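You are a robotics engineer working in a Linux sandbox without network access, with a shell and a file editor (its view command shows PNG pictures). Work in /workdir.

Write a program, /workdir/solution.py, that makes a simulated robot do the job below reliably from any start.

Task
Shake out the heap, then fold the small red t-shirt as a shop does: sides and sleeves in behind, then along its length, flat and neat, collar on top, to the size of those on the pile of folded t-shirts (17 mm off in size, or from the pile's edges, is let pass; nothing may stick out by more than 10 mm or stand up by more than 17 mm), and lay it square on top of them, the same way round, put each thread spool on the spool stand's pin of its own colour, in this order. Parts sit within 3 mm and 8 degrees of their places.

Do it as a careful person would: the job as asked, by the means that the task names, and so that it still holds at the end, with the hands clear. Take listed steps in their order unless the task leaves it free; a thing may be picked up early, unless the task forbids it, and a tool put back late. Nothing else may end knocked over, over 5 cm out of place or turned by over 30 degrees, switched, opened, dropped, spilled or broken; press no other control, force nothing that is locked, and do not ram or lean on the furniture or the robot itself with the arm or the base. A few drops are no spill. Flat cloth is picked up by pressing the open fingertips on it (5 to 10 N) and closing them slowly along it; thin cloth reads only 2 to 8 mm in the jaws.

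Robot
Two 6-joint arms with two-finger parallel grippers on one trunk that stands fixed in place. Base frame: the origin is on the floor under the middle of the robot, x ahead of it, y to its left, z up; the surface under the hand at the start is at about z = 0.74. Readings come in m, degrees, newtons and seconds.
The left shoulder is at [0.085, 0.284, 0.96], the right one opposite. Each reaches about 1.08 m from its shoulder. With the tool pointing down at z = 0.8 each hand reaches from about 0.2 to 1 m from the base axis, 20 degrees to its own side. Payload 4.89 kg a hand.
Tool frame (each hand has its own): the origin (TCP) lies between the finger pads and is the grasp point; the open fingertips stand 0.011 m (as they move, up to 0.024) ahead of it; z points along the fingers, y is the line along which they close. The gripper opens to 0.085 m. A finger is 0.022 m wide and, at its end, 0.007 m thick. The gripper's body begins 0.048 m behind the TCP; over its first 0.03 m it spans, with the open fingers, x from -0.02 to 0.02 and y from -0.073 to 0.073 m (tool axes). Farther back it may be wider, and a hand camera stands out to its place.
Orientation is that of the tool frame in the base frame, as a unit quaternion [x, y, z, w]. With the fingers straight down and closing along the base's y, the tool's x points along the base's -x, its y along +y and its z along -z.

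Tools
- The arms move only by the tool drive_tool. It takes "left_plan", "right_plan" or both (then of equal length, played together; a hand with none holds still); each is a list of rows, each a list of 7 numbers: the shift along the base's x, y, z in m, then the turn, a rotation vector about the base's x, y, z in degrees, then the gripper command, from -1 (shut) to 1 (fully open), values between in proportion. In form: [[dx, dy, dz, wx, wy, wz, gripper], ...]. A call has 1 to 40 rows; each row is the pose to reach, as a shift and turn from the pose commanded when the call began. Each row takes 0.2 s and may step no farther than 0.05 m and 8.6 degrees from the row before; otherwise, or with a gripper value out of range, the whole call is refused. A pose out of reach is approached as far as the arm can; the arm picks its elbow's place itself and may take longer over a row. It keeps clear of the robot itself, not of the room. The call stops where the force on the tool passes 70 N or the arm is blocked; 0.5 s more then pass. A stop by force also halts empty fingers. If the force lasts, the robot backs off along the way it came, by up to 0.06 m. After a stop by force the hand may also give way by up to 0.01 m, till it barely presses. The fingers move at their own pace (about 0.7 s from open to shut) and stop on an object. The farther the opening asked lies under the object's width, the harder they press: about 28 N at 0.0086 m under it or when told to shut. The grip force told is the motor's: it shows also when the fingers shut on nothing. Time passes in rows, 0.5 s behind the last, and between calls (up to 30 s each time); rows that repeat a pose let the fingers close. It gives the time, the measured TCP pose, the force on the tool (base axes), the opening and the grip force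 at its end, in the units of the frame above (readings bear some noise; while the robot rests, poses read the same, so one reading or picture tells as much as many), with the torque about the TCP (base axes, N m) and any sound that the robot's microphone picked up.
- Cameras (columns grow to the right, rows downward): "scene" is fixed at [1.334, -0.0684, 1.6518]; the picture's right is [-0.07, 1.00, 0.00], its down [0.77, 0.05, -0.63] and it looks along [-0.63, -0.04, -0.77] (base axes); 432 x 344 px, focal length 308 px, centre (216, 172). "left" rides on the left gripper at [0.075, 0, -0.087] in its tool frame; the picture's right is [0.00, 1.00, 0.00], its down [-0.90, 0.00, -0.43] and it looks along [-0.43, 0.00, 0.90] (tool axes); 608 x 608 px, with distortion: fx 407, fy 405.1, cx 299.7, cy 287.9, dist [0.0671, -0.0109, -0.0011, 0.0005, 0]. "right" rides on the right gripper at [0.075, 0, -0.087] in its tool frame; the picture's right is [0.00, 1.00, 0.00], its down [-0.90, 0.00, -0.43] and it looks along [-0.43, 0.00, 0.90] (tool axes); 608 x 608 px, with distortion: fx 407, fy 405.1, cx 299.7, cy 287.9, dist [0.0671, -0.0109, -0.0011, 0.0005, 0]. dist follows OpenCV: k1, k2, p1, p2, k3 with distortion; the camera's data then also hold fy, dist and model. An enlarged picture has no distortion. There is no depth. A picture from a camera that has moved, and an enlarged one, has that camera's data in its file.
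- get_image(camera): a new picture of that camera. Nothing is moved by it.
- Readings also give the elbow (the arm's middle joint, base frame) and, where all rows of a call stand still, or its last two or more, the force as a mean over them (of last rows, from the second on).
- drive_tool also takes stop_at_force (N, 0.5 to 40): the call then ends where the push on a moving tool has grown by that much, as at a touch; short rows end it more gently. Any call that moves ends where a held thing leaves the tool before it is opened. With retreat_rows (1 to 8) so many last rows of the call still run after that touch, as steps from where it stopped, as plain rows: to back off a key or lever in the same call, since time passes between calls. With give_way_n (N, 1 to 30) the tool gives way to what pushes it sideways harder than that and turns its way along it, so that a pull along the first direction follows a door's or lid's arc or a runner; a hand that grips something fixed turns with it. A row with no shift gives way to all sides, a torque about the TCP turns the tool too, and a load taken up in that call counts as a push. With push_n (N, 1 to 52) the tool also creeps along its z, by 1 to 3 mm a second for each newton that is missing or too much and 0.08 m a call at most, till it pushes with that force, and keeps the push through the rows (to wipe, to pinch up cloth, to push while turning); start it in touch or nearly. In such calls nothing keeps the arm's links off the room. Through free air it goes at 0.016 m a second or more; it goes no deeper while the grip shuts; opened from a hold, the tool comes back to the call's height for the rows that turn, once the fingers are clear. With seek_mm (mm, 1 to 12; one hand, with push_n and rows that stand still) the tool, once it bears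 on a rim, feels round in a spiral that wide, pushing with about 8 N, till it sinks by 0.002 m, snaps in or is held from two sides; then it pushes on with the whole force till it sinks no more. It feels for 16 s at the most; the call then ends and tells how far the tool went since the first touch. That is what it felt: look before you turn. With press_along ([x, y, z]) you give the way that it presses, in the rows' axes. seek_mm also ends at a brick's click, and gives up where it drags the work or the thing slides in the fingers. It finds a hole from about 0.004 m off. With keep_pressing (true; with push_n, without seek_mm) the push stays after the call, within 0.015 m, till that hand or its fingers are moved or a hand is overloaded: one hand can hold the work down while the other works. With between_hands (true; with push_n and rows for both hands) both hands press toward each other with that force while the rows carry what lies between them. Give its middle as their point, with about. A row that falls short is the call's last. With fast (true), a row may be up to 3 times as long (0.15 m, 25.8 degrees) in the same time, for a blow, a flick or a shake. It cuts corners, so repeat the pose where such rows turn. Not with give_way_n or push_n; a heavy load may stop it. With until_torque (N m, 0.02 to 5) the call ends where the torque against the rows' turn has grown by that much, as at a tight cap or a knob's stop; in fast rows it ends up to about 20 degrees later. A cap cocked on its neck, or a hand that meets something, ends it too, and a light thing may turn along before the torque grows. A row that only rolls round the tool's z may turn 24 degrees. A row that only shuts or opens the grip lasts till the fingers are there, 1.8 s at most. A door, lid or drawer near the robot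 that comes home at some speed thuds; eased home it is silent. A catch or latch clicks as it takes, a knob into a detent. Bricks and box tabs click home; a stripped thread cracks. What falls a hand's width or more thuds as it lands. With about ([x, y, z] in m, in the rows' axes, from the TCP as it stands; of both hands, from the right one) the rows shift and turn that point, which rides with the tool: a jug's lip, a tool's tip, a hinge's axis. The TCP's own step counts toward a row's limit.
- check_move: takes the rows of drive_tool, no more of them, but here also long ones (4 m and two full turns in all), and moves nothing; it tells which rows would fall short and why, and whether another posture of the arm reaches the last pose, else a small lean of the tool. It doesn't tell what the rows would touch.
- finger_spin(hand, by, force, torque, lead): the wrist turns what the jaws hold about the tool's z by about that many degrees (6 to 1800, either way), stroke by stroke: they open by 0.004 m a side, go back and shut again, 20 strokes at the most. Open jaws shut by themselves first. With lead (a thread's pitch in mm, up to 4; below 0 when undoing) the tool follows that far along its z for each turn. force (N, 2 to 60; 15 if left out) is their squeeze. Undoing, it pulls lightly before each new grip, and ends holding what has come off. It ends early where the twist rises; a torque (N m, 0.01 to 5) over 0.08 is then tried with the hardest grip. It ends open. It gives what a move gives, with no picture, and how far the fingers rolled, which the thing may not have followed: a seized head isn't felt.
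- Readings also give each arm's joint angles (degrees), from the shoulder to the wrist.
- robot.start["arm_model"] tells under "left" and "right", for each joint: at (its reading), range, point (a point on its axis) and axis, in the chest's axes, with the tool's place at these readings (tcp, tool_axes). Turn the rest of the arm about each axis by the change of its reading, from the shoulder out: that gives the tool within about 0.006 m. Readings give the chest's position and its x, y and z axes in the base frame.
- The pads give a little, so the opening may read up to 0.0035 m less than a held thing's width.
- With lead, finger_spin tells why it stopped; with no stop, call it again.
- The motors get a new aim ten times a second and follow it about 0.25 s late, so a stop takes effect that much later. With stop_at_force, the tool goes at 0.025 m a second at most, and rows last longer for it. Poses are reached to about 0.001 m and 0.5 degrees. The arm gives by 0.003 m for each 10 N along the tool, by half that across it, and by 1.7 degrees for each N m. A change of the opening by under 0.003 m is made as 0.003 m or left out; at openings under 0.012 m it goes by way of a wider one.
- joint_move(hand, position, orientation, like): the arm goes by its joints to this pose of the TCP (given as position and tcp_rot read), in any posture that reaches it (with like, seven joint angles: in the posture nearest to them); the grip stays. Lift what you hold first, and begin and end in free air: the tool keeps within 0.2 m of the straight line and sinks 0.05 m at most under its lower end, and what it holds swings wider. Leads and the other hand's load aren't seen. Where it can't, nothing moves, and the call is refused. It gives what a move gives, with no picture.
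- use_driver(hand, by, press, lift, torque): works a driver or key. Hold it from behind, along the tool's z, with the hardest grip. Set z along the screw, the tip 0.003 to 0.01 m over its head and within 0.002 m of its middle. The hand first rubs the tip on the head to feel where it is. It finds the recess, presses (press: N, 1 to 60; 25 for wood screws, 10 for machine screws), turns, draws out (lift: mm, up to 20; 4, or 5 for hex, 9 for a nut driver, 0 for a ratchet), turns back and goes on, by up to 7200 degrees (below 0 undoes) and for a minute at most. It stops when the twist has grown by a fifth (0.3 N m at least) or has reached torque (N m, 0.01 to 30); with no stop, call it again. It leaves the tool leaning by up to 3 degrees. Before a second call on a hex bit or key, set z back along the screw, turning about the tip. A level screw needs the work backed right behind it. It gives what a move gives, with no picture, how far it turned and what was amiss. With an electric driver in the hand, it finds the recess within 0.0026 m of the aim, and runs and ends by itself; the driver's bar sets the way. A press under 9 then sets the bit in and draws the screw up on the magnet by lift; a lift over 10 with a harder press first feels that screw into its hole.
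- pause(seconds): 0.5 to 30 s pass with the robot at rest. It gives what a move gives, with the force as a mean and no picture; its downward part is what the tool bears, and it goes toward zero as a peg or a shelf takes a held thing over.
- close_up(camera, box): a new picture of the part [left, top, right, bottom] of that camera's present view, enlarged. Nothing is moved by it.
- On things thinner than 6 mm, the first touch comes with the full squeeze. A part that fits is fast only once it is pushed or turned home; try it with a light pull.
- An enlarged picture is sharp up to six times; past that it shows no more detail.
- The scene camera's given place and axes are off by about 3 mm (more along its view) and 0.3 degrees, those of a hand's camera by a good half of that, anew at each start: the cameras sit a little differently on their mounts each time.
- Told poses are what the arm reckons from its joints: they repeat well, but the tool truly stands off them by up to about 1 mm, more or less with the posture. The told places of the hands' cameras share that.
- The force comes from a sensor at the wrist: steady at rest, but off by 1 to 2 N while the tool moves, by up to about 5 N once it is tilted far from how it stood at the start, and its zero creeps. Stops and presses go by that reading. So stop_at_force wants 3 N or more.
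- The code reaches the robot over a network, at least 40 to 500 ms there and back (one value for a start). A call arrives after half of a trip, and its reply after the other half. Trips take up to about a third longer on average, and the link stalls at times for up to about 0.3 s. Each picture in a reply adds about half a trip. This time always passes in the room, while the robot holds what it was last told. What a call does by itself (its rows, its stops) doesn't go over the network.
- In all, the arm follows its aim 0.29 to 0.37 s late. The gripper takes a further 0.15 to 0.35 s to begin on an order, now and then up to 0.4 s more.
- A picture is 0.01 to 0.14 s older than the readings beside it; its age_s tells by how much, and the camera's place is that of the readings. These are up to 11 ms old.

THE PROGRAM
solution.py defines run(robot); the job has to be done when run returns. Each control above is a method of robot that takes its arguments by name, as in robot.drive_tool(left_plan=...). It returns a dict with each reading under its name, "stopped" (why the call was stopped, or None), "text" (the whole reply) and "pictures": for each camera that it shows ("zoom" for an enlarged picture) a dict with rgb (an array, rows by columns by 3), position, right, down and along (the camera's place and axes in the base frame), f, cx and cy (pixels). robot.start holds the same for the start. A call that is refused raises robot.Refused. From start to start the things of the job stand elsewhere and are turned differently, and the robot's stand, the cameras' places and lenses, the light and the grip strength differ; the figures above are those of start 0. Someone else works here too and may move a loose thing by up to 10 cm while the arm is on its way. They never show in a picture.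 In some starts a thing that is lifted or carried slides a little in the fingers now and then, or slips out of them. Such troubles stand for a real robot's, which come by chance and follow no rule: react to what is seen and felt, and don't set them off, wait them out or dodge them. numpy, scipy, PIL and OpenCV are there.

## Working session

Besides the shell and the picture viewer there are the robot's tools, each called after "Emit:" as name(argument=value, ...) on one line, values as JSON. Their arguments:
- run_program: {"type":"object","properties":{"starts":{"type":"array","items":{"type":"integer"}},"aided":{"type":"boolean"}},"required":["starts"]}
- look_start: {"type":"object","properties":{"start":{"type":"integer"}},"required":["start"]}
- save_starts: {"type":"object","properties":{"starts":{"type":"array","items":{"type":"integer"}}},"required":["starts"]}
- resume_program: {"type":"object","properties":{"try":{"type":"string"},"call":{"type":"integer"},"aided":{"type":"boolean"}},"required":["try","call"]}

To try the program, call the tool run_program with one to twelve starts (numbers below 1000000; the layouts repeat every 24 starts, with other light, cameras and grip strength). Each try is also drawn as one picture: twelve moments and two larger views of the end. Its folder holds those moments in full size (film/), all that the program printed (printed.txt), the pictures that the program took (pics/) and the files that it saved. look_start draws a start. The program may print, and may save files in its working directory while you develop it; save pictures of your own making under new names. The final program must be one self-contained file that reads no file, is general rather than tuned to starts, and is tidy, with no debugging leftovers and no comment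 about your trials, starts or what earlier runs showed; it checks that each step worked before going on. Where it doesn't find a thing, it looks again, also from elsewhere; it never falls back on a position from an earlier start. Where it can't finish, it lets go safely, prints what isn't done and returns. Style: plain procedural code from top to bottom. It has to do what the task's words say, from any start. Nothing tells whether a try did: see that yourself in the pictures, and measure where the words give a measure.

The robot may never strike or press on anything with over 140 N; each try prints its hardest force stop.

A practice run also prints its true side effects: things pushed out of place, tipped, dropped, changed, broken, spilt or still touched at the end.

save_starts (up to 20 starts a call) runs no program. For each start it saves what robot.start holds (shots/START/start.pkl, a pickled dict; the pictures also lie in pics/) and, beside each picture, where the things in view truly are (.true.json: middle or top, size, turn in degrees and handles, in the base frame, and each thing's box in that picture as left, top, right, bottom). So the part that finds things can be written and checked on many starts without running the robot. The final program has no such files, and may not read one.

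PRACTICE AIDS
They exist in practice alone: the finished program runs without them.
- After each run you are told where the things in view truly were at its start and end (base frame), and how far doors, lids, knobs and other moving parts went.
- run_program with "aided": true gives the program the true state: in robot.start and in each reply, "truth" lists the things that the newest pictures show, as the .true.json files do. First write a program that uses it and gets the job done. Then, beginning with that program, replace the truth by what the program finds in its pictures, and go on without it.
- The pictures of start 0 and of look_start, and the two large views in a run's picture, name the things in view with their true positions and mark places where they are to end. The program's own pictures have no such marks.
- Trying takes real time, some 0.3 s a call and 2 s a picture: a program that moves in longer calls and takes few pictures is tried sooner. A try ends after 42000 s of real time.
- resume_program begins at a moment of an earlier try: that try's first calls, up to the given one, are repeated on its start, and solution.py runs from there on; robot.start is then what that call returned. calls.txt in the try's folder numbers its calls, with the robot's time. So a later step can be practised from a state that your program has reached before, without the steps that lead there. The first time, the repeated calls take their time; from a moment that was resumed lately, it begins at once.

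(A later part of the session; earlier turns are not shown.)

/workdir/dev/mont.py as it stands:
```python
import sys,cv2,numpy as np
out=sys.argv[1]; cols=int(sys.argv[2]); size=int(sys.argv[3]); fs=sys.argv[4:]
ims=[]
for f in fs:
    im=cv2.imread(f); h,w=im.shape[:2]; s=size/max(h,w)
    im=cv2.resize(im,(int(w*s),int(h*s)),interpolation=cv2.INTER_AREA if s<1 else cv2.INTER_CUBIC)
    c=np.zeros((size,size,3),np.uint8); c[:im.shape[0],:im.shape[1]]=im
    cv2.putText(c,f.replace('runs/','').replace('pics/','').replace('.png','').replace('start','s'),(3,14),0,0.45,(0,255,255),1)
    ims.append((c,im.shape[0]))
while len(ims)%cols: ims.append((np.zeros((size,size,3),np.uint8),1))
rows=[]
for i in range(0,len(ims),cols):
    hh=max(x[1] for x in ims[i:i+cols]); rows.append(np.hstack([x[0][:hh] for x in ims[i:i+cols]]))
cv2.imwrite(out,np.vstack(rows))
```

Emit:
run_program(starts=[0,1,13,3,4,10,5,8,9,2,7,20], aided=true)

```text
start 0: the program ran to its end; ended at 219 s after 87 calls; force stops 0; side effects: none; picture: runs/007_start0/film.png
truly, at the start (base frame, m): small red t-shirt middle [0.994, -0.391, 0.772], its own corners (two of the hem, then the upper outer ends) [[0.917, -0.371, 0.741], [0.988, -0.386, 0.741], [1.011, -0.5, 0.741], [0.964, -0.301, 0.741]], the middle of its top edge [1.067, -0.438, 0.745], 21% lying open; red thread spool middle [0.55, 0.305, 0.767], turned 8.0 degrees; orange thread spool middle [0.67, 0.172, 0.752], turned 2.0 degrees; yellow thread spool middle [0.623, 0.346, 0.767], turned 90.0 degrees; green thread spool middle [0.582, 0.228, 0.767], turned 85.0 degrees; blue thread spool middle [0.568, 0.346, 0.767], turned 90.0 degrees; purple thread spool middle [0.677, 0.346, 0.767], turned 90.0 degrees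; black thread spool middle [0.623, 0.29, 0.767], turned 90.0 degrees; grey sewing board middle [0.705, 0.29, 0.744], turned -90.0 degrees; spool stand middle [0.797, 0.29, 0.77], turned -90.0 degrees
truly, at the end (base frame, m): small red t-shirt middle [0.709, -0.455, 0.797], its own corners (two of the hem, then the upper outer ends) [[0.8, -0.356, 0.782], [0.722, -0.447, 0.783], [0.777, -0.541, 0.767], [0.842, -0.478, 0.742]], the middle of its top edge [0.789, -0.428, 0.772], 28% lying open; red thread spool middle [0.55, 0.305, 0.767], turned 8.0 degrees; orange thread spool middle [0.67, 0.172, 0.752], turned 2.0 degrees; yellow thread spool middle [0.623, 0.346, 0.767], turned 90.0 degrees; green thread spool middle [0.582, 0.228, 0.767], turned 85.0 degrees; blue thread spool middle [0.568, 0.346, 0.767], turned 90.0 degrees; purple thread spool middle [0.677, 0.346, 0.767], turned 90.0 degrees; black thread spool middle [0.623, 0.29, 0.767], turned 90.0 degrees; folded t-shirt middle [0.664, -0.458, 0.771], turned -90.0 degrees; folded t-shirt middle [0.674, -0.455, 0.75], turned -92.0 degrees; grey sewing board middle [0.705, 0.29, 0.744], turned -90.0 degrees

start 1: the program ran to its end; ended at 235 s after 84 calls; force stops 0; side effects: none; picture: runs/007_start1/film.png
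truly, at the start (base frame, m): small red t-shirt middle [0.898, -0.492, 0.772], its own corners (two of the hem, then the upper outer ends) [[0.82, -0.473, 0.741], [0.892, -0.487, 0.741], [0.916, -0.601, 0.741], [0.867, -0.402, 0.741]], the middle of its top edge [0.971, -0.538, 0.745], 21% lying open; red thread spool middle [0.468, 0.19, 0.767], turned 90.0 degrees; orange thread spool middle [0.621, 0.071, 0.758], turned -118.0 degrees; yellow thread spool middle [0.495, 0.262, 0.767], turned -133.0 degrees; green thread spool middle [0.449, 0.131, 0.767], turned 104.0 degrees; blue thread spool middle [0.445, 0.26, 0.767], turned -49.0 degrees; purple thread spool middle [0.577, 0.246, 0.767], turned 90.0 degrees; black thread spool middle [0.512, 0.16, 0.767], turned 68.0 degrees; spool stand middle [0.697, 0.19, 0.77], turned -90.0 degrees; grey sewing board middle [0.605, 0.19, 0.744], turned -90.0 degrees; folded t-shirt middle [0.537, -0.536, 0.771], turned -103.0 degrees; folded t-shirt middle [0.547, -0.537, 0.75], turned -105.0 degrees
truly, at the end (base frame, m): small red t-shirt middle [0.549, -0.548, 0.793], its own corners (two of the hem, then the upper outer ends) [[0.658, -0.464, 0.75], [0.576, -0.601, 0.794], [0.485, -0.65, 0.748], [0.691, -0.614, 0.744]], the middle of its top edge [0.637, -0.571, 0.783], 31% lying open; red thread spool middle [0.468, 0.19, 0.767], turned 90.0 degrees; orange thread spool middle [0.621, 0.071, 0.758], turned -118.0 degrees; yellow thread spool middle [0.495, 0.262, 0.767], turned -133.0 degrees; green thread spool middle [0.449, 0.131, 0.767], turned 104.0 degrees; blue thread spool middle [0.445, 0.26, 0.767], turned -49.0 degrees; purple thread spool middle [0.577, 0.246, 0.767], turned 90.0 degrees;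 black thread spool middle [0.512, 0.16, 0.767], turned 68.0 degrees; folded t-shirt middle [0.537, -0.536, 0.771], turned -103.0 degrees; folded t-shirt middle [0.547, -0.537, 0.75], turned -105.0 degrees; grey sewing board middle [0.605, 0.19, 0.744], turned -90.0 degrees; spool stand middle [0.697, 0.19, 0.77], turned -90.0 degrees

start 13: the program ran to its end; ended at 233 s after 85 calls; force stops 0; side effects: none; picture: runs/007_start13/film.png
truly, at the start (base frame, m): small red t-shirt middle [0.929, -0.276, 0.772], its own corners (two of the hem, then the upper outer ends) [[0.851, -0.262, 0.741], [0.923, -0.271, 0.741], [0.954, -0.384, 0.741], [0.894, -0.189, 0.741]], the middle of its top edge [1.006, -0.318, 0.745], 21% lying open; red thread spool middle [0.528, 0.39, 0.767], turned 23.0 degrees; orange thread spool middle [0.627, 0.334, 0.767], turned 90.0 degrees; yellow thread spool middle [0.588, 0.466, 0.767], turned 94.0 degrees; green thread spool middle [0.518, 0.334, 0.767], turned 90.0 degrees; blue thread spool middle [0.456, 0.467, 0.752], turned 97.0 degrees; purple thread spool middle [0.627, 0.446, 0.767], turned 90.0 degrees; black thread spool middle [0.573, 0.39, 0.767], turned 90.0 degrees; grey sewing board middle [0.655, 0.39, 0.744], turned -90.0 degrees; spool stand middle [0.747, 0.39, 0.77], turned -90.0 degrees; folded t-shirt middle [0.655, -0.317, 0.771], turned -119.0 degrees; folded t-shirt middle [0.663, -0.314, 0.75], turned -122.0 degrees
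truly, at the end (base frame, m): small red t-shirt middle [0.742, -0.338, 0.784], its own corners (two of the hem, then the upper outer ends) [[0.83, -0.35, 0.762], [0.601, -0.217, 0.794], [0.792, -0.381, 0.756], [0.791, -0.299, 0.776]], the middle of its top edge [0.783, -0.221, 0.742], 31% lying open; red thread spool middle [0.528, 0.39, 0.767], turned 23.0 degrees; orange thread spool middle [0.627, 0.334, 0.767], turned 90.0 degrees; yellow thread spool middle [0.588, 0.466, 0.767], turned 94.0 degrees; green thread spool middle [0.518, 0.334, 0.767], turned 90.0 degrees; blue thread spool middle [0.456, 0.467, 0.752], turned 97.0 degrees; purple thread spool middle [0.627, 0.446, 0.767], turned 90.0 degrees; black thread spool middle [0.573, 0.39, 0.767], turned 90.0 degrees; folded t-shirt middle [0.655, -0.317, 0.771], turned -119.0 degrees; folded t-shirt middle [0.663, -0.314, 0.75], turned -122.0 degrees; grey sewing board middle [0.655, 0.39, 0.744], turned -90.0 degrees; spool stand middle [0.747, 0.39, 0.77], turned -90.0 degrees

start 3: the program ran to its end; ended at 200 s after 86 calls; force stops 0; side effects: none; picture: runs/007_start3/film.png
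truly, at the start (base frame, m): small red t-shirt middle [1.033, -0.452, 0.772], its own corners (two of the hem, then the upper outer ends) [[0.956, -0.433, 0.741], [1.027, -0.447, 0.741], [1.051, -0.561, 0.741], [1.003, -0.362, 0.741]], the middle of its top edge [1.106, -0.498, 0.745], 20% lying open; red thread spool middle [0.618, 0.34, 0.767], turned 90.0 degrees; orange thread spool middle [0.7, 0.211, 0.758], turned -24.0 degrees; yellow thread spool middle [0.687, 0.417, 0.767], turned -72.0 degrees; green thread spool middle [0.578, 0.25, 0.758], turned -122.0 degrees; blue thread spool middle [0.618, 0.396, 0.767], turned 90.0 degrees; purple thread spool middle [0.727, 0.396, 0.767], turned 90.0 degrees; black thread spool middle [0.673, 0.34, 0.767], turned 90.0 degrees; grey sewing board middle [0.755, 0.34, 0.744], turned -90.0 degrees; spool stand middle [0.847, 0.34, 0.77], turned -90.0 degrees; folded t-shirt middle [0.771, -0.403, 0.771], turned -81.0 degrees; folded t-shirt middle [0.782, -0.391, 0.75], turned -83.0 degrees
truly, at the end (base frame, m): small red t-shirt middle [0.838, -0.393, 0.79], its own corners (two of the hem, then the upper outer ends) [[0.909, -0.319, 0.801], [0.648, -0.454, 0.795], [0.898, -0.396, 0.8], [0.995, -0.308, 0.741]], the middle of its top edge [0.874, -0.37, 0.787], 29% lying open; red thread spool middle [0.618, 0.34, 0.767], turned 90.0 degrees; orange thread spool middle [0.7, 0.211, 0.758], turned -24.0 degrees; yellow thread spool middle [0.687, 0.417, 0.767], turned -72.0 degrees; green thread spool middle [0.578, 0.25, 0.758], turned -122.0 degrees; blue thread spool middle [0.618, 0.396, 0.767], turned 90.0 degrees; purple thread spool middle [0.727, 0.396, 0.767], turned 90.0 degrees; black thread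 spool middle [0.673, 0.34, 0.767], turned 90.0 degrees; folded t-shirt middle [0.771, -0.403, 0.771], turned -81.0 degrees; folded t-shirt middle [0.782, -0.391, 0.75], turned -83.0 degrees; grey sewing board middle [0.755, 0.34, 0.744], turned -90.0 degrees

start 4: the program ran to its end; ended at 229 s after 85 calls; force stops 0; side effects: none; picture: runs/007_start4/film.png
truly, at the start (base frame, m): small red t-shirt middle [0.877, -0.44, 0.772], its own corners (two of the hem, then the upper outer ends) [[0.798, -0.43, 0.741], [0.871, -0.436, 0.741], [0.907, -0.547, 0.741], [0.837, -0.354, 0.741]], the middle of its top edge [0.955, -0.478, 0.745], 21% lying open; red thread spool middle [0.449, 0.214, 0.767], turned 82.0 degrees; orange thread spool middle [0.523, 0.13, 0.758], turned 138.0 degrees; yellow thread spool middle [0.523, 0.361, 0.752], turned -173.0 degrees; green thread spool middle [0.448, 0.169, 0.767], turned 11.0 degrees; blue thread spool middle [0.489, 0.345, 0.752], turned 171.0 degrees; purple thread spool middle [0.577, 0.296, 0.767], turned 90.0 degrees; black thread spool middle [0.507, 0.205, 0.767], turned 9.0 degrees; grey sewing board middle [0.605, 0.24, 0.744], turned -90.0 degrees; spool stand middle [0.697, 0.24, 0.77], turned -90.0 degrees; folded t-shirt middle [0.559, -0.503, 0.771], turned -100.0 degrees; folded t-shirt middle [0.569, -0.506, 0.75], turned -102.0 degrees
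truly, at the end (base frame, m): small red t-shirt middle [0.537, -0.492, 0.801], its own corners (two of the hem, then the upper outer ends) [[0.635, -0.416, 0.767], [0.576, -0.564, 0.801], [0.556, -0.464, 0.808], [0.527, -0.48, 0.815]], the middle of its top edge [0.652, -0.486, 0.783], 26% lying open; red thread spool middle [0.449, 0.214, 0.767], turned 82.0 degrees; orange thread spool middle [0.523, 0.13, 0.758], turned 138.0 degrees; yellow thread spool middle [0.523, 0.361, 0.752], turned -173.0 degrees; green thread spool middle [0.448, 0.169, 0.767], turned 11.0 degrees; blue thread spool middle [0.489, 0.345, 0.752], turned 171.0 degrees; purple thread spool middle [0.577, 0.296, 0.767], turned 90.0 degrees; black thread spool middle [0.507, 0.205, 0.767], turned 9.0 degrees; folded t-shirt middle [0.559, -0.503, 0.771], turned -100.0 degrees; folded t-shirt middle [0.569, -0.506, 0.75], turned -102.0 degrees; grey sewing board middle [0.605, 0.24, 0.744], turned -90.0 degrees; spool stand middle [0.697, 0.24, 0.77], turned -90.0 degrees

start 10: the program ran to its end; ended at 204 s after 86 calls; force stops 0; side effects: none; picture: runs/007_start10/film.png
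truly, at the start (base frame, m): small red t-shirt middle [0.926, -0.414, 0.772], its own corners (two of the hem, then the upper outer ends) [[0.848, -0.427, 0.741], [0.919, -0.412, 0.741], [0.985, -0.508, 0.741], [0.864, -0.343, 0.741]], the middle of its top edge [1.012, -0.429, 0.745], 21% lying open; red thread spool middle [0.468, 0.34, 0.767], turned 90.0 degrees; orange thread spool middle [0.517, 0.215, 0.758], turned 126.0 degrees; yellow thread spool middle [0.523, 0.455, 0.752], turned -170.0 degrees; green thread spool middle [0.43, 0.222, 0.752], turned -18.0 degrees; blue thread spool middle [0.481, 0.398, 0.767], turned -97.0 degrees; purple thread spool middle [0.577, 0.396, 0.767], turned 90.0 degrees; black thread spool middle [0.514, 0.29, 0.767], turned -142.0 degrees; grey sewing board middle [0.605, 0.34, 0.744], turned -90.0 degrees; spool stand middle [0.697, 0.34, 0.77], turned -90.0 degrees; folded t-shirt middle [0.577, -0.367, 0.771], turned -82.0 degrees; folded t-shirt middle [0.589, -0.357, 0.75], turned -85.0 degrees
truly, at the end (base frame, m): small red t-shirt middle [0.651, -0.234, 0.775], its own corners (two of the hem, then the upper outer ends) [[0.5, -0.342, 0.811], [0.714, -0.288, 0.798], [0.685, -0.273, 0.748], [0.7, -0.156, 0.758]], the middle of its top edge [0.627, -0.103, 0.742], 33% lying open; red thread spool middle [0.468, 0.34, 0.767], turned 90.0 degrees; orange thread spool middle [0.517, 0.215, 0.758], turned 126.0 degrees; yellow thread spool middle [0.523, 0.455, 0.752], turned -170.0 degrees; green thread spool middle [0.43, 0.222, 0.752], turned -18.0 degrees; blue thread spool middle [0.481, 0.398, 0.767], turned -97.0 degrees; purple thread spool middle [0.577, 0.396, 0.767], turned 90.0 degrees; black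 thread spool middle [0.514, 0.29, 0.767], turned -142.0 degrees; folded t-shirt middle [0.583, -0.355, 0.771], turned -79.0 degrees; folded t-shirt middle [0.589, -0.35, 0.75], turned -85.0 degrees; grey sewing board middle [0.605, 0.34, 0.744], turned -90.0 degrees; spool stand middle [0.697, 0.34, 0.77], turned -90.0 degrees

start 5: the program ran to its end; ended at 167 s after 75 calls; force stops 0; side effects: none; picture: runs/007_start5/film.png
truly, at the start (base frame, m): small red t-shirt middle [0.797, -0.331, 0.772], its own corners (two of the hem, then the upper outer ends) [[0.72, -0.311, 0.741], [0.791, -0.326, 0.741], [0.814, -0.44, 0.741], [0.767, -0.241, 0.741]], the middle of its top edge [0.87, -0.378, 0.745], 21% lying open; red thread spool middle [0.341, 0.349, 0.767], turned 38.0 degrees; orange thread spool middle [0.475, 0.268, 0.752], turned -11.0 degrees; yellow thread spool middle [0.423, 0.446, 0.767], turned 90.0 degrees; green thread spool middle [0.316, 0.28, 0.752], turned 130.0 degrees; blue thread spool middle [0.345, 0.465, 0.767], turned -18.0 degrees; purple thread spool middle [0.477, 0.446, 0.767], turned 90.0 degrees; black thread spool middle [0.423, 0.39, 0.767], turned 90.0 degrees; spool stand middle [0.597, 0.39, 0.77], turned -90.0 degrees; grey sewing board middle [0.505, 0.39, 0.744], turned -90.0 degrees; folded t-shirt middle [0.52, -0.34, 0.771], turned -81.0 degrees; folded t-shirt middle [0.531, -0.329, 0.75], turned -84.0 degrees
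truly, at the end (base frame, m): small red t-shirt middle [0.586, -0.293, 0.779], its own corners (two of the hem, then the upper outer ends) [[0.401, -0.288, 0.79], [0.415, -0.449, 0.766], [0.644, -0.279, 0.762], [0.612, -0.221, 0.745]], the middle of its top edge [0.602, -0.223, 0.742], 42% lying open; red thread spool middle [0.341, 0.349, 0.767], turned 38.0 degrees; orange thread spool middle [0.475, 0.268, 0.752], turned -11.0 degrees; yellow thread spool middle [0.423, 0.446, 0.767], turned 90.0 degrees; green thread spool middle [0.316, 0.28, 0.752], turned 130.0 degrees; blue thread spool middle [0.345, 0.465, 0.767], turned -18.0 degrees; purple thread spool middle [0.477, 0.446, 0.767], turned 90.0 degrees; black thread spool middle [0.423, 0.39, 0.767], turned 90.0 degrees; grey sewing board middle [0.505, 0.39, 0.744], turned -90.0 degrees; spool stand middle [0.597, 0.39, 0.77], turned -90.0 degrees

start 8: the program ran to its end; ended at 200 s after 75 calls; force stops 0; side effects: none; picture: runs/007_start8/film.png
truly, at the start (base frame, m): small red t-shirt middle [1.026, -0.41, 0.772], its own corners (two of the hem, then the upper outer ends) [[0.951, -0.437, 0.741], [1.019, -0.409, 0.741], [1.101, -0.491, 0.741], [0.952, -0.351, 0.741]], the middle of its top edge [1.113, -0.409, 0.745], 20% lying open; red thread spool middle [0.546, 0.28, 0.767], turned 31.0 degrees; orange thread spool middle [0.682, 0.164, 0.758], turned -25.0 degrees; yellow thread spool middle [0.632, 0.368, 0.767], turned -9.0 degrees; green thread spool middle [0.541, 0.213, 0.767], turned 66.0 degrees; blue thread spool middle [0.564, 0.333, 0.767], turned 93.0 degrees; purple thread spool middle [0.677, 0.346, 0.767], turned 90.0 degrees; black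 thread spool middle [0.622, 0.269, 0.767], turned 128.0 degrees; grey sewing board middle [0.705, 0.29, 0.744], turned -90.0 degrees; spool stand middle [0.797, 0.29, 0.77], turned -90.0 degrees; folded t-shirt middle [0.666, -0.422, 0.771], turned -107.0 degrees; folded t-shirt middle [0.675, -0.421, 0.75], turned -109.0 degrees
truly, at the end (base frame, m): small red t-shirt middle [0.756, -0.386, 0.787], its own corners (two of the hem, then the upper outer ends) [[0.595, -0.407, 0.808], [0.785, -0.467, 0.769], [0.845, -0.34, 0.75], [0.784, -0.349, 0.828]], the middle of its top edge [0.858, -0.306, 0.755], 28% lying open; red thread spool middle [0.546, 0.28, 0.767], turned 31.0 degrees; orange thread spool middle [0.682, 0.164, 0.758], turned -25.0 degrees; yellow thread spool middle [0.632, 0.368, 0.767], turned -9.0 degrees; green thread spool middle [0.541, 0.213, 0.767], turned 66.0 degrees; blue thread spool middle [0.564, 0.333, 0.767], turned 93.0 degrees; purple thread spool middle [0.677, 0.346, 0.767], turned 90.0 degrees; black thread spool middle [0.622, 0.269, 0.767], turned 128.0 degrees; folded t-shirt middle [0.666, -0.422, 0.771], turned -107.0 degrees; folded t-shirt middle [0.675, -0.421, 0.75], turned -109.0 degrees; grey sewing board middle [0.705, 0.29, 0.744], turned -90.0 degrees

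start 9: the program ran to its end; ended at 176 s after 75 calls; force stops 0; side effects: none; picture: runs/007_start9/film.png
truly, at the start (base frame, m): small red t-shirt middle [0.846, -0.639, 0.772], its own corners (two of the hem, then the upper outer ends) [[0.767, -0.635, 0.741], [0.84, -0.635, 0.741], [0.884, -0.743, 0.741], [0.8, -0.557, 0.741]], the middle of its top edge [0.927, -0.671, 0.745], 21% lying open; red thread spool middle [0.36, 0.137, 0.752], turned 94.0 degrees; orange thread spool middle [0.579, 0.014, 0.758], turned 126.0 degrees; yellow thread spool middle [0.473, 0.196, 0.767], turned 90.0 degrees; green thread spool middle [0.404, 0.089, 0.767], turned -138.0 degrees; blue thread spool middle [0.415, 0.224, 0.767], turned -48.0 degrees; purple thread spool middle [0.527, 0.196, 0.767], turned 90.0 degrees; black thread spool middle [0.484, 0.112, 0.767], turned -101.0 degrees; grey sewing board middle [0.555, 0.14, 0.744], turned -90.0 degrees; spool stand middle [0.647, 0.14, 0.77], turned -90.0 degrees
truly, at the end (base frame, m): small red t-shirt middle [0.595, -0.565, 0.788], its own corners (two of the hem, then the upper outer ends) [[0.575, -0.579, 0.783], [0.553, -0.602, 0.783], [0.636, -0.554, 0.754], [0.618, -0.484, 0.741]], the middle of its top edge [0.704, -0.517, 0.75], 31% lying open; red thread spool middle [0.36, 0.137, 0.752], turned 94.0 degrees; orange thread spool middle [0.579, 0.014, 0.758], turned 126.0 degrees; yellow thread spool middle [0.473, 0.196, 0.767], turned 90.0 degrees; green thread spool middle [0.404, 0.089, 0.767], turned -138.0 degrees; blue thread spool middle [0.415, 0.224, 0.767], turned -48.0 degrees; purple thread spool middle [0.527, 0.196, 0.767], turned 90.0 degrees;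 black thread spool middle [0.484, 0.112, 0.767], turned -101.0 degrees; folded t-shirt middle [0.52, -0.608, 0.771], turned -66.0 degrees; folded t-shirt middle [0.528, -0.601, 0.75], turned -69.0 degrees; grey sewing board middle [0.555, 0.14, 0.744], turned -90.0 degrees; spool stand middle [0.647, 0.14, 0.77], turned -90.0 degrees

start 2: the program ran to its end; ended at 180 s after 75 calls; force stops 0; side effects: none; picture: runs/007_start2/film.png
truly, at the start (base frame, m): small red t-shirt middle [0.798, -0.351, 0.772], its own corners (two of the hem, then the upper outer ends) [[0.724, -0.322, 0.741], [0.794, -0.345, 0.741], [0.803, -0.461, 0.741], [0.78, -0.258, 0.741]], the middle of its top edge [0.866, -0.406, 0.745], 20% lying open; red thread spool middle [0.346, 0.407, 0.767], turned -92.0 degrees; orange thread spool middle [0.477, 0.334, 0.767], turned 90.0 degrees; yellow thread spool middle [0.423, 0.446, 0.767], turned 90.0 degrees; green thread spool middle [0.311, 0.328, 0.752], turned -89.0 degrees; blue thread spool middle [0.345, 0.495, 0.752], turned 12.0 degrees; purple thread spool middle [0.477, 0.446, 0.767], turned 90.0 degrees; black thread spool middle [0.455, 0.378, 0.767], turned 111.0 degrees; spool stand middle [0.597, 0.39, 0.77], turned -90.0 degrees; grey sewing board middle [0.505, 0.39, 0.744], turned -90.0 degrees
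truly, at the end (base frame, m): small red t-shirt middle [0.461, 0.038, 0.758], its own corners (two of the hem, then the upper outer ends) [[0.39, 0.038, 0.768], [0.605, 0.099, 0.746], [0.381, 0.033, 0.769], [0.468, 0.0, 0.751]], the middle of its top edge [0.412, 0.024, 0.756], 28% lying open; red thread spool middle [0.346, 0.407, 0.767], turned -92.0 degrees; orange thread spool middle [0.477, 0.334, 0.767], turned 90.0 degrees; yellow thread spool middle [0.423, 0.446, 0.767], turned 90.0 degrees; green thread spool middle [0.311, 0.328, 0.752], turned -89.0 degrees; blue thread spool middle [0.345, 0.495, 0.752], turned 12.0 degrees; purple thread spool middle [0.477, 0.446, 0.767], turned 90.0 degrees; black thread spool middle [0.455, 0.378, 0.767], turned 111.0 degrees; folded t-shirt middle [0.492, -0.361, 0.771], turned -95.0 degrees; folded t-shirt middle [0.502, -0.363, 0.75], turned -98.0 degrees; grey sewing board middle [0.505, 0.39, 0.744], turned -90.0 degrees; spool stand middle [0.597, 0.39, 0.77], turned -90.0 degrees

start 7: the program ran to its end; ended at 166 s after 75 calls; force stops 0; side effects: none; picture: runs/007_start7/film.png
truly, at the start (base frame, m): small red t-shirt middle [0.772, -0.478, 0.772], its own corners (two of the hem, then the upper outer ends) [[0.693, -0.472, 0.741], [0.766, -0.474, 0.741], [0.808, -0.583, 0.741], [0.728, -0.395, 0.741]], the middle of its top edge [0.852, -0.512, 0.745], 21% lying open; red thread spool middle [0.385, 0.273, 0.767], turned -91.0 degrees; orange thread spool middle [0.554, 0.161, 0.758], turned -13.0 degrees; yellow thread spool middle [0.423, 0.346, 0.767], turned 90.0 degrees; green thread spool middle [0.377, 0.17, 0.752], turned -173.0 degrees; blue thread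 spool middle [0.346, 0.346, 0.767], turned -46.0 degrees; purple thread spool middle [0.477, 0.405, 0.752], turned 3.0 degrees; black thread spool middle [0.439, 0.275, 0.767], turned 169.0 degrees; spool stand middle [0.597, 0.29, 0.77], turned -90.0 degrees; grey sewing board middle [0.505, 0.29, 0.744], turned -90.0 degrees
truly, at the end (base frame, m): small red t-shirt middle [0.501, -0.468, 0.785], its own corners (two of the hem, then the upper outer ends) [[0.474, -0.443, 0.787], [0.441, -0.449, 0.785], [0.559, -0.527, 0.741], [0.646, -0.423, 0.748]], the middle of its top edge [0.573, -0.482, 0.741], 36% lying open; red thread spool middle [0.385, 0.273, 0.767], turned -91.0 degrees; orange thread spool middle [0.554, 0.161, 0.758], turned -13.0 degrees; yellow thread spool middle [0.423, 0.346, 0.767], turned 90.0 degrees; green thread spool middle [0.377, 0.17, 0.752], turned -173.0 degrees; blue thread spool middle [0.346, 0.346, 0.767], turned -46.0 degrees; purple thread spool middle [0.477, 0.405, 0.752], turned 3.0 degrees; black thread spool middle [0.439, 0.275, 0.767], turned 169.0 degrees; folded t-shirt middle [0.449, -0.45, 0.771], turned -108.0 degrees; folded t-shirt middle [0.459, -0.448, 0.75], turned -111.0 degrees; grey sewing board middle [0.505, 0.29, 0.744], turned -90.0 degrees; spool stand middle [0.597, 0.29, 0.77], turned -90.0 degrees

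start 20: the program ran to its end; ended at 173 s after 75 calls; force stops 0; side effects: none; picture: runs/007_start20/film.png
truly, at the start (base frame, m): small red t-shirt middle [0.741, -0.751, 0.772], its own corners (two of the hem, then the upper outer ends) [[0.667, -0.779, 0.741], [0.734, -0.75, 0.741], [0.818, -0.831, 0.741], [0.666, -0.694, 0.741]], the middle of its top edge [0.828, -0.748, 0.745], 21% lying open; red thread spool middle [0.318, 0.04, 0.767], turned 90.0 degrees; orange thread spool middle [0.506, -0.071, 0.758], turned -130.0 degrees; yellow thread spool middle [0.373, 0.096, 0.767], turned 90.0 degrees; green thread spool middle [0.291, -0.012, 0.767], turned 158.0 degrees; blue thread spool middle [0.311, 0.109, 0.767], turned -151.0 degrees; purple thread spool middle [0.427, 0.096, 0.767], turned 90.0 degrees; black thread spool middle [0.407, 0.048, 0.767], turned -8.0 degrees; spool stand middle [0.547, 0.04, 0.77], turned -90.0 degrees; grey sewing board middle [0.455, 0.04, 0.744], turned -90.0 degrees; folded t-shirt middle [0.39, -0.686, 0.771], turned -76.0 degrees; folded t-shirt middle [0.4, -0.673, 0.75], turned -79.0 degrees
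truly, at the end (base frame, m): small red t-shirt middle [0.495, -0.657, 0.786], its own corners (two of the hem, then the upper outer ends) [[0.349, -0.639, 0.824], [0.402, -0.708, 0.783], [0.623, -0.684, 0.742], [0.576, -0.64, 0.757]], the middle of its top edge [0.565, -0.641, 0.742], 27% lying open; red thread spool middle [0.318, 0.04, 0.767], turned 90.0 degrees; orange thread spool middle [0.506, -0.071, 0.758], turned -130.0 degrees; yellow thread spool middle [0.373, 0.096, 0.767], turned 90.0 degrees; green thread spool middle [0.291, -0.012, 0.767], turned 158.0 degrees; blue thread spool middle [0.311, 0.109, 0.767], turned -151.0 degrees; purple thread spool middle [0.427, 0.096, 0.767], turned 90.0 degrees; black thread spool middle [0.407, 0.048, 0.767], turned -8.0 degrees; folded t-shirt middle [0.39, -0.686, 0.771], turned -76.0 degrees; folded t-shirt middle [0.4, -0.673, 0.75], turned -79.0 degrees; grey sewing board middle [0.455, 0.04, 0.744], turned -90.0 degrees; spool stand middle [0.547, 0.04, 0.77], turned -90.0 degrees
```

```bash
cd /workdir; python3 dev/grid.py 007 4spots,6flat,8strip,Apacket 8 240 0.78; grep -H -E "^held|SHORT" runs/007_start*/log.txt | sed 's/runs.007_start//; s/.log.txt//' | awk -F: '{a[$1]=a[$1]" "$2} END{for(k in a) print k,a[k]}' | sed "s/held //g; s/'left'/L/g; s/'right'/R/g; s/, //g"
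```

```text
0  [R] [LR] [LR] [R] [L] [L] [R] [] [LR] [R]
1  [R] [LR] [LR] [LR] [L] [L] [R] [] [LR] [R]
2  [R] [LR] [LR] [L] [L] [] [R] [L] []
3  [R] [LR] [LR] [LR] [L] [] [R] [R] [L] [R]
4  [R] [LR] [LR] [LR] [L] [L] [R] [] [LR] [R]
5  [R] [LR] [LR] [] [] [] [] [LR] [LR]
7  [R] [LR] [LR] [L] [L] [] [] [LR] [R]
8  [R] [LR] [LR] [L] [L] [R] SHORT [R] [R] [R]
9  [R] [LR] [LR] [L] [L] [R] [R] [LR] [R]
10  [R] [LR] [LR] [LR] [L] [L] [R] [] SHORT [R] [L]
13  [R] [LR] [LR] [LR] [L] [] [R] [] [L] [R]
20  [R] [LR] [LR] [L] [L] [R] [R] SHORT [LR] [R]
```

View /workdir/view/m.png

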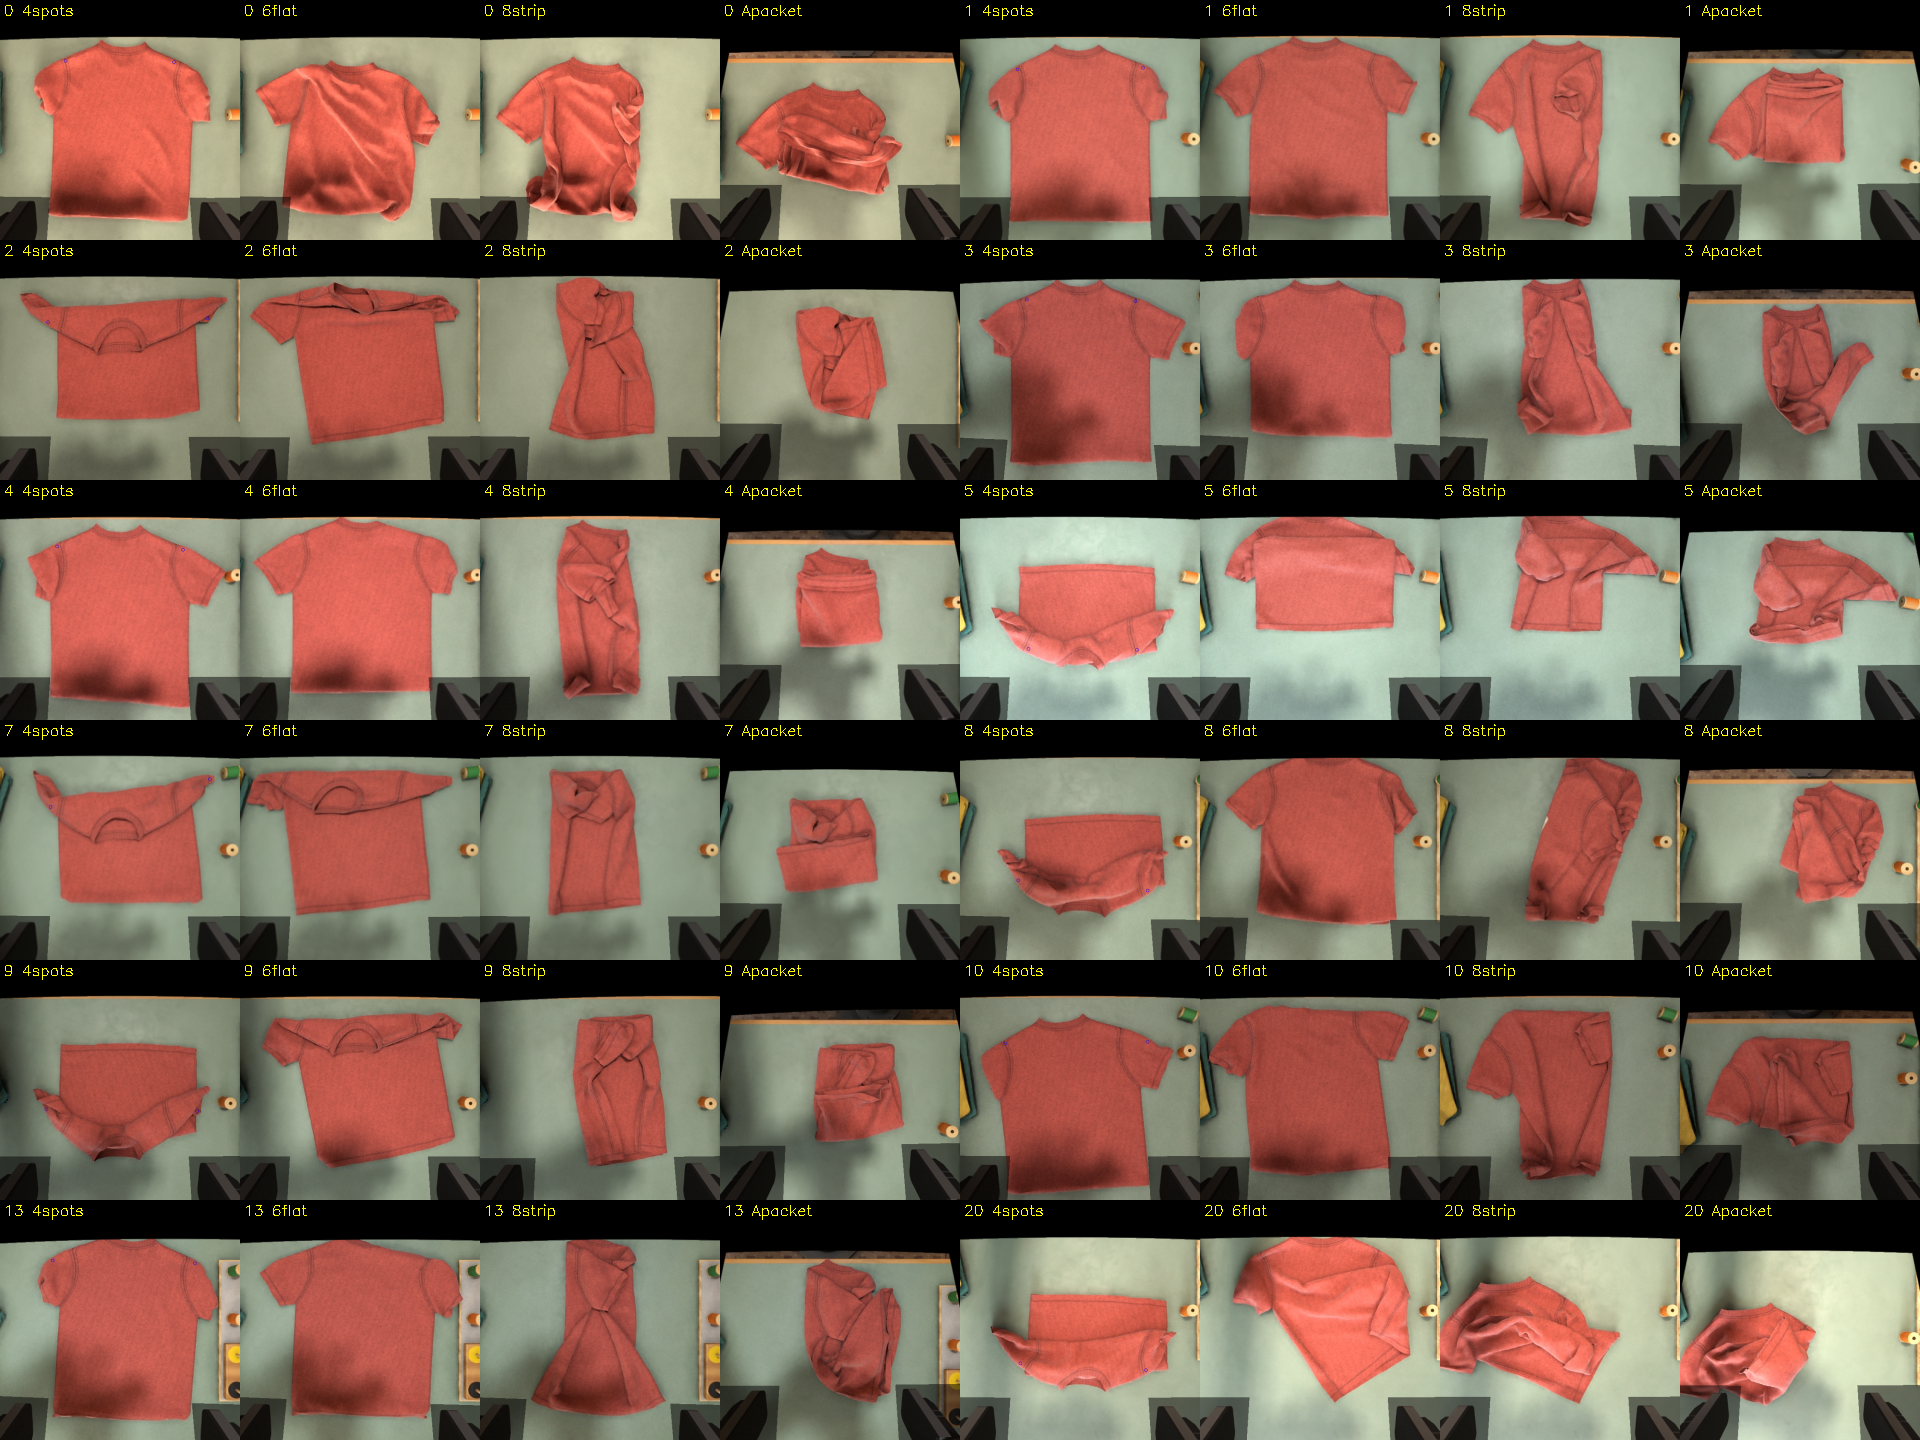

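```bash
cd /workdir; R=runs/007_start; python3 dev/mont.py view/m.png 4 440 ${R}3/k_4spots.png ${R}4/k_4spots.png ${R}4/k_6flat.png ${R}1/k_6flat.png ${R}4/k_4hang.png ${R}3/k_4hang.png ${R}1/k_4hang.png ${R}10/k_4hang.png ${R}4/k_5hang.png ${R}1/k_5hang.png ${R}0/k_5hang.png ${R}10/k_5hang.png; grep -h TRUTH ${R}4/log.txt | cut -c1-175
```

```text
   TRUTH own [[0.798, -0.43, 0.741], [0.871, -0.436, 0.741], [0.907, -0.547, 0.741], [0.837, -0.354, 0.741]] neck [0.955, -0.478, 0.745] open 0.21 top 0.851 corners [[0.787, -
   TRUTH own [[0.798, -0.43, 0.741], [0.871, -0.436, 0.741], [0.907, -0.547, 0.741], [0.837, -0.354, 0.741]] neck [0.955, -0.478, 0.745] open 0.21 top 0.851 corners [[0.787, -
   TRUTH own [[0.771, -0.333, 0.742], [0.824, -0.285, 0.746], [0.918, -0.32, 0.742], [0.785, -0.044, 0.744]] neck [0.915, -0.214, 0.745] open 0.32 top 0.818 corners [[0.739, -
   TRUTH own [[0.7, 0.053, 0.742], [0.692, -0.261, 0.741], [0.432, -0.337, 0.744], [0.442, 0.083, 0.749]] neck [0.567, -0.131, 0.749] open 0.64 top 0.773 corners [[0.431, 0.10
   TRUTH own [[0.819, 0.034, 0.742], [0.773, -0.285, 0.742], [0.492, -0.326, 0.744], [0.504, 0.108, 0.748]] neck [0.418, -0.131, 0.742] open 0.91 top 0.775 corners [[0.482, -0
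   TRUTH own [[0.761, 0.038, 0.742], [0.775, -0.284, 0.741], [0.489, -0.359, 0.752], [0.499, 0.077, 0.741]] neck [0.397, -0.121, 0.742] open 0.93 top 0.762 corners [[0.447, 0.
   TRUTH own [[0.732, -0.081, 0.756], [0.743, -0.174, 0.764], [0.519, -0.107, 0.781], [0.545, -0.123, 0.755]] neck [0.411, -0.117, 0.743] open 0.46 top 0.785 corners [[0.421, 
   TRUTH own [[0.469, -0.062, 0.759], [0.467, -0.195, 0.751], [0.519, -0.106, 0.769], [0.552, -0.124, 0.755]] neck [0.416, -0.119, 0.742] open 0.25 top 0.794 corners [[0.426, 
   TRUTH own [[0.635, -0.416, 0.767], [0.576, -0.564, 0.801], [0.556, -0.464, 0.808], [0.527, -0.48, 0.815]] neck [0.652, -0.486, 0.783] open 0.26 top 0.833 corners [[0.466, -
```

View /workdir/view/m.png

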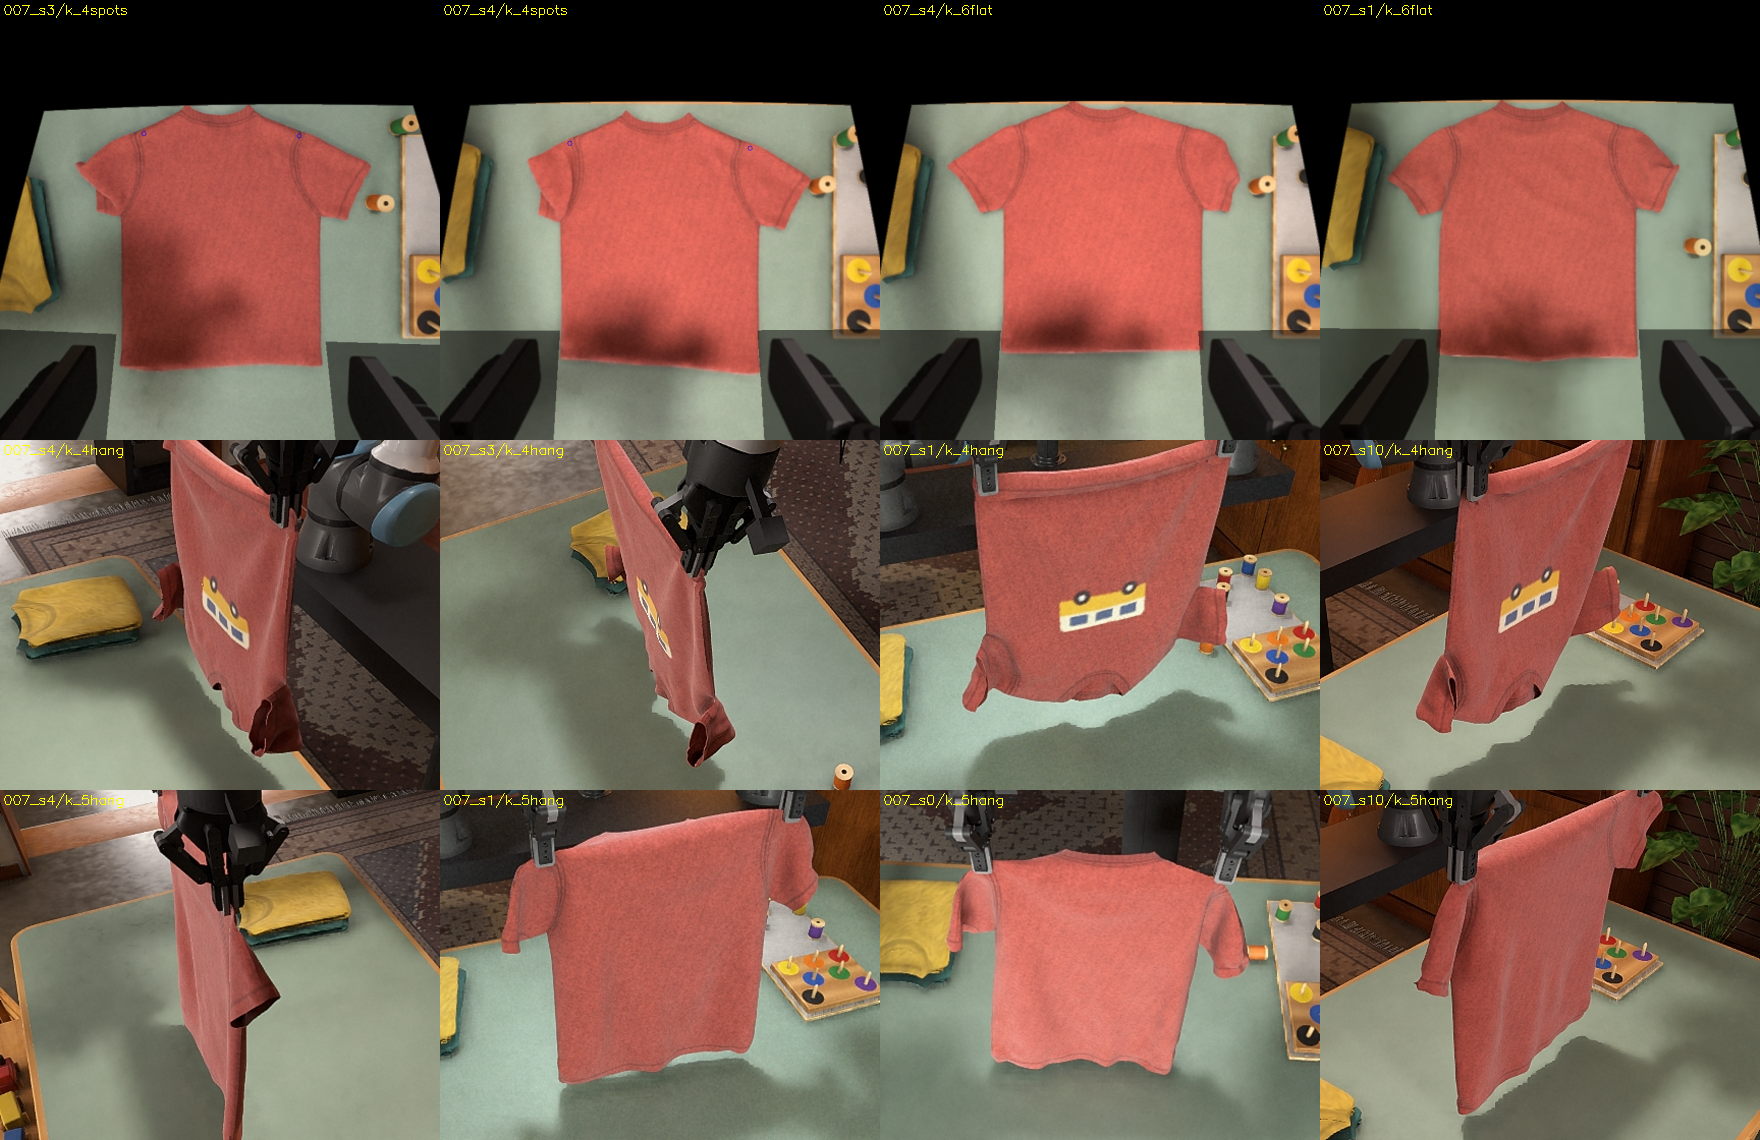

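```bash
cd /workdir; python3 dev/grid.py 007 7left0,7left1,7right0,7right1,8strip,9fold,Apacket,Bhang,Claid,Eend 5 380 0.66 1,4
```

```text
(no output)
```

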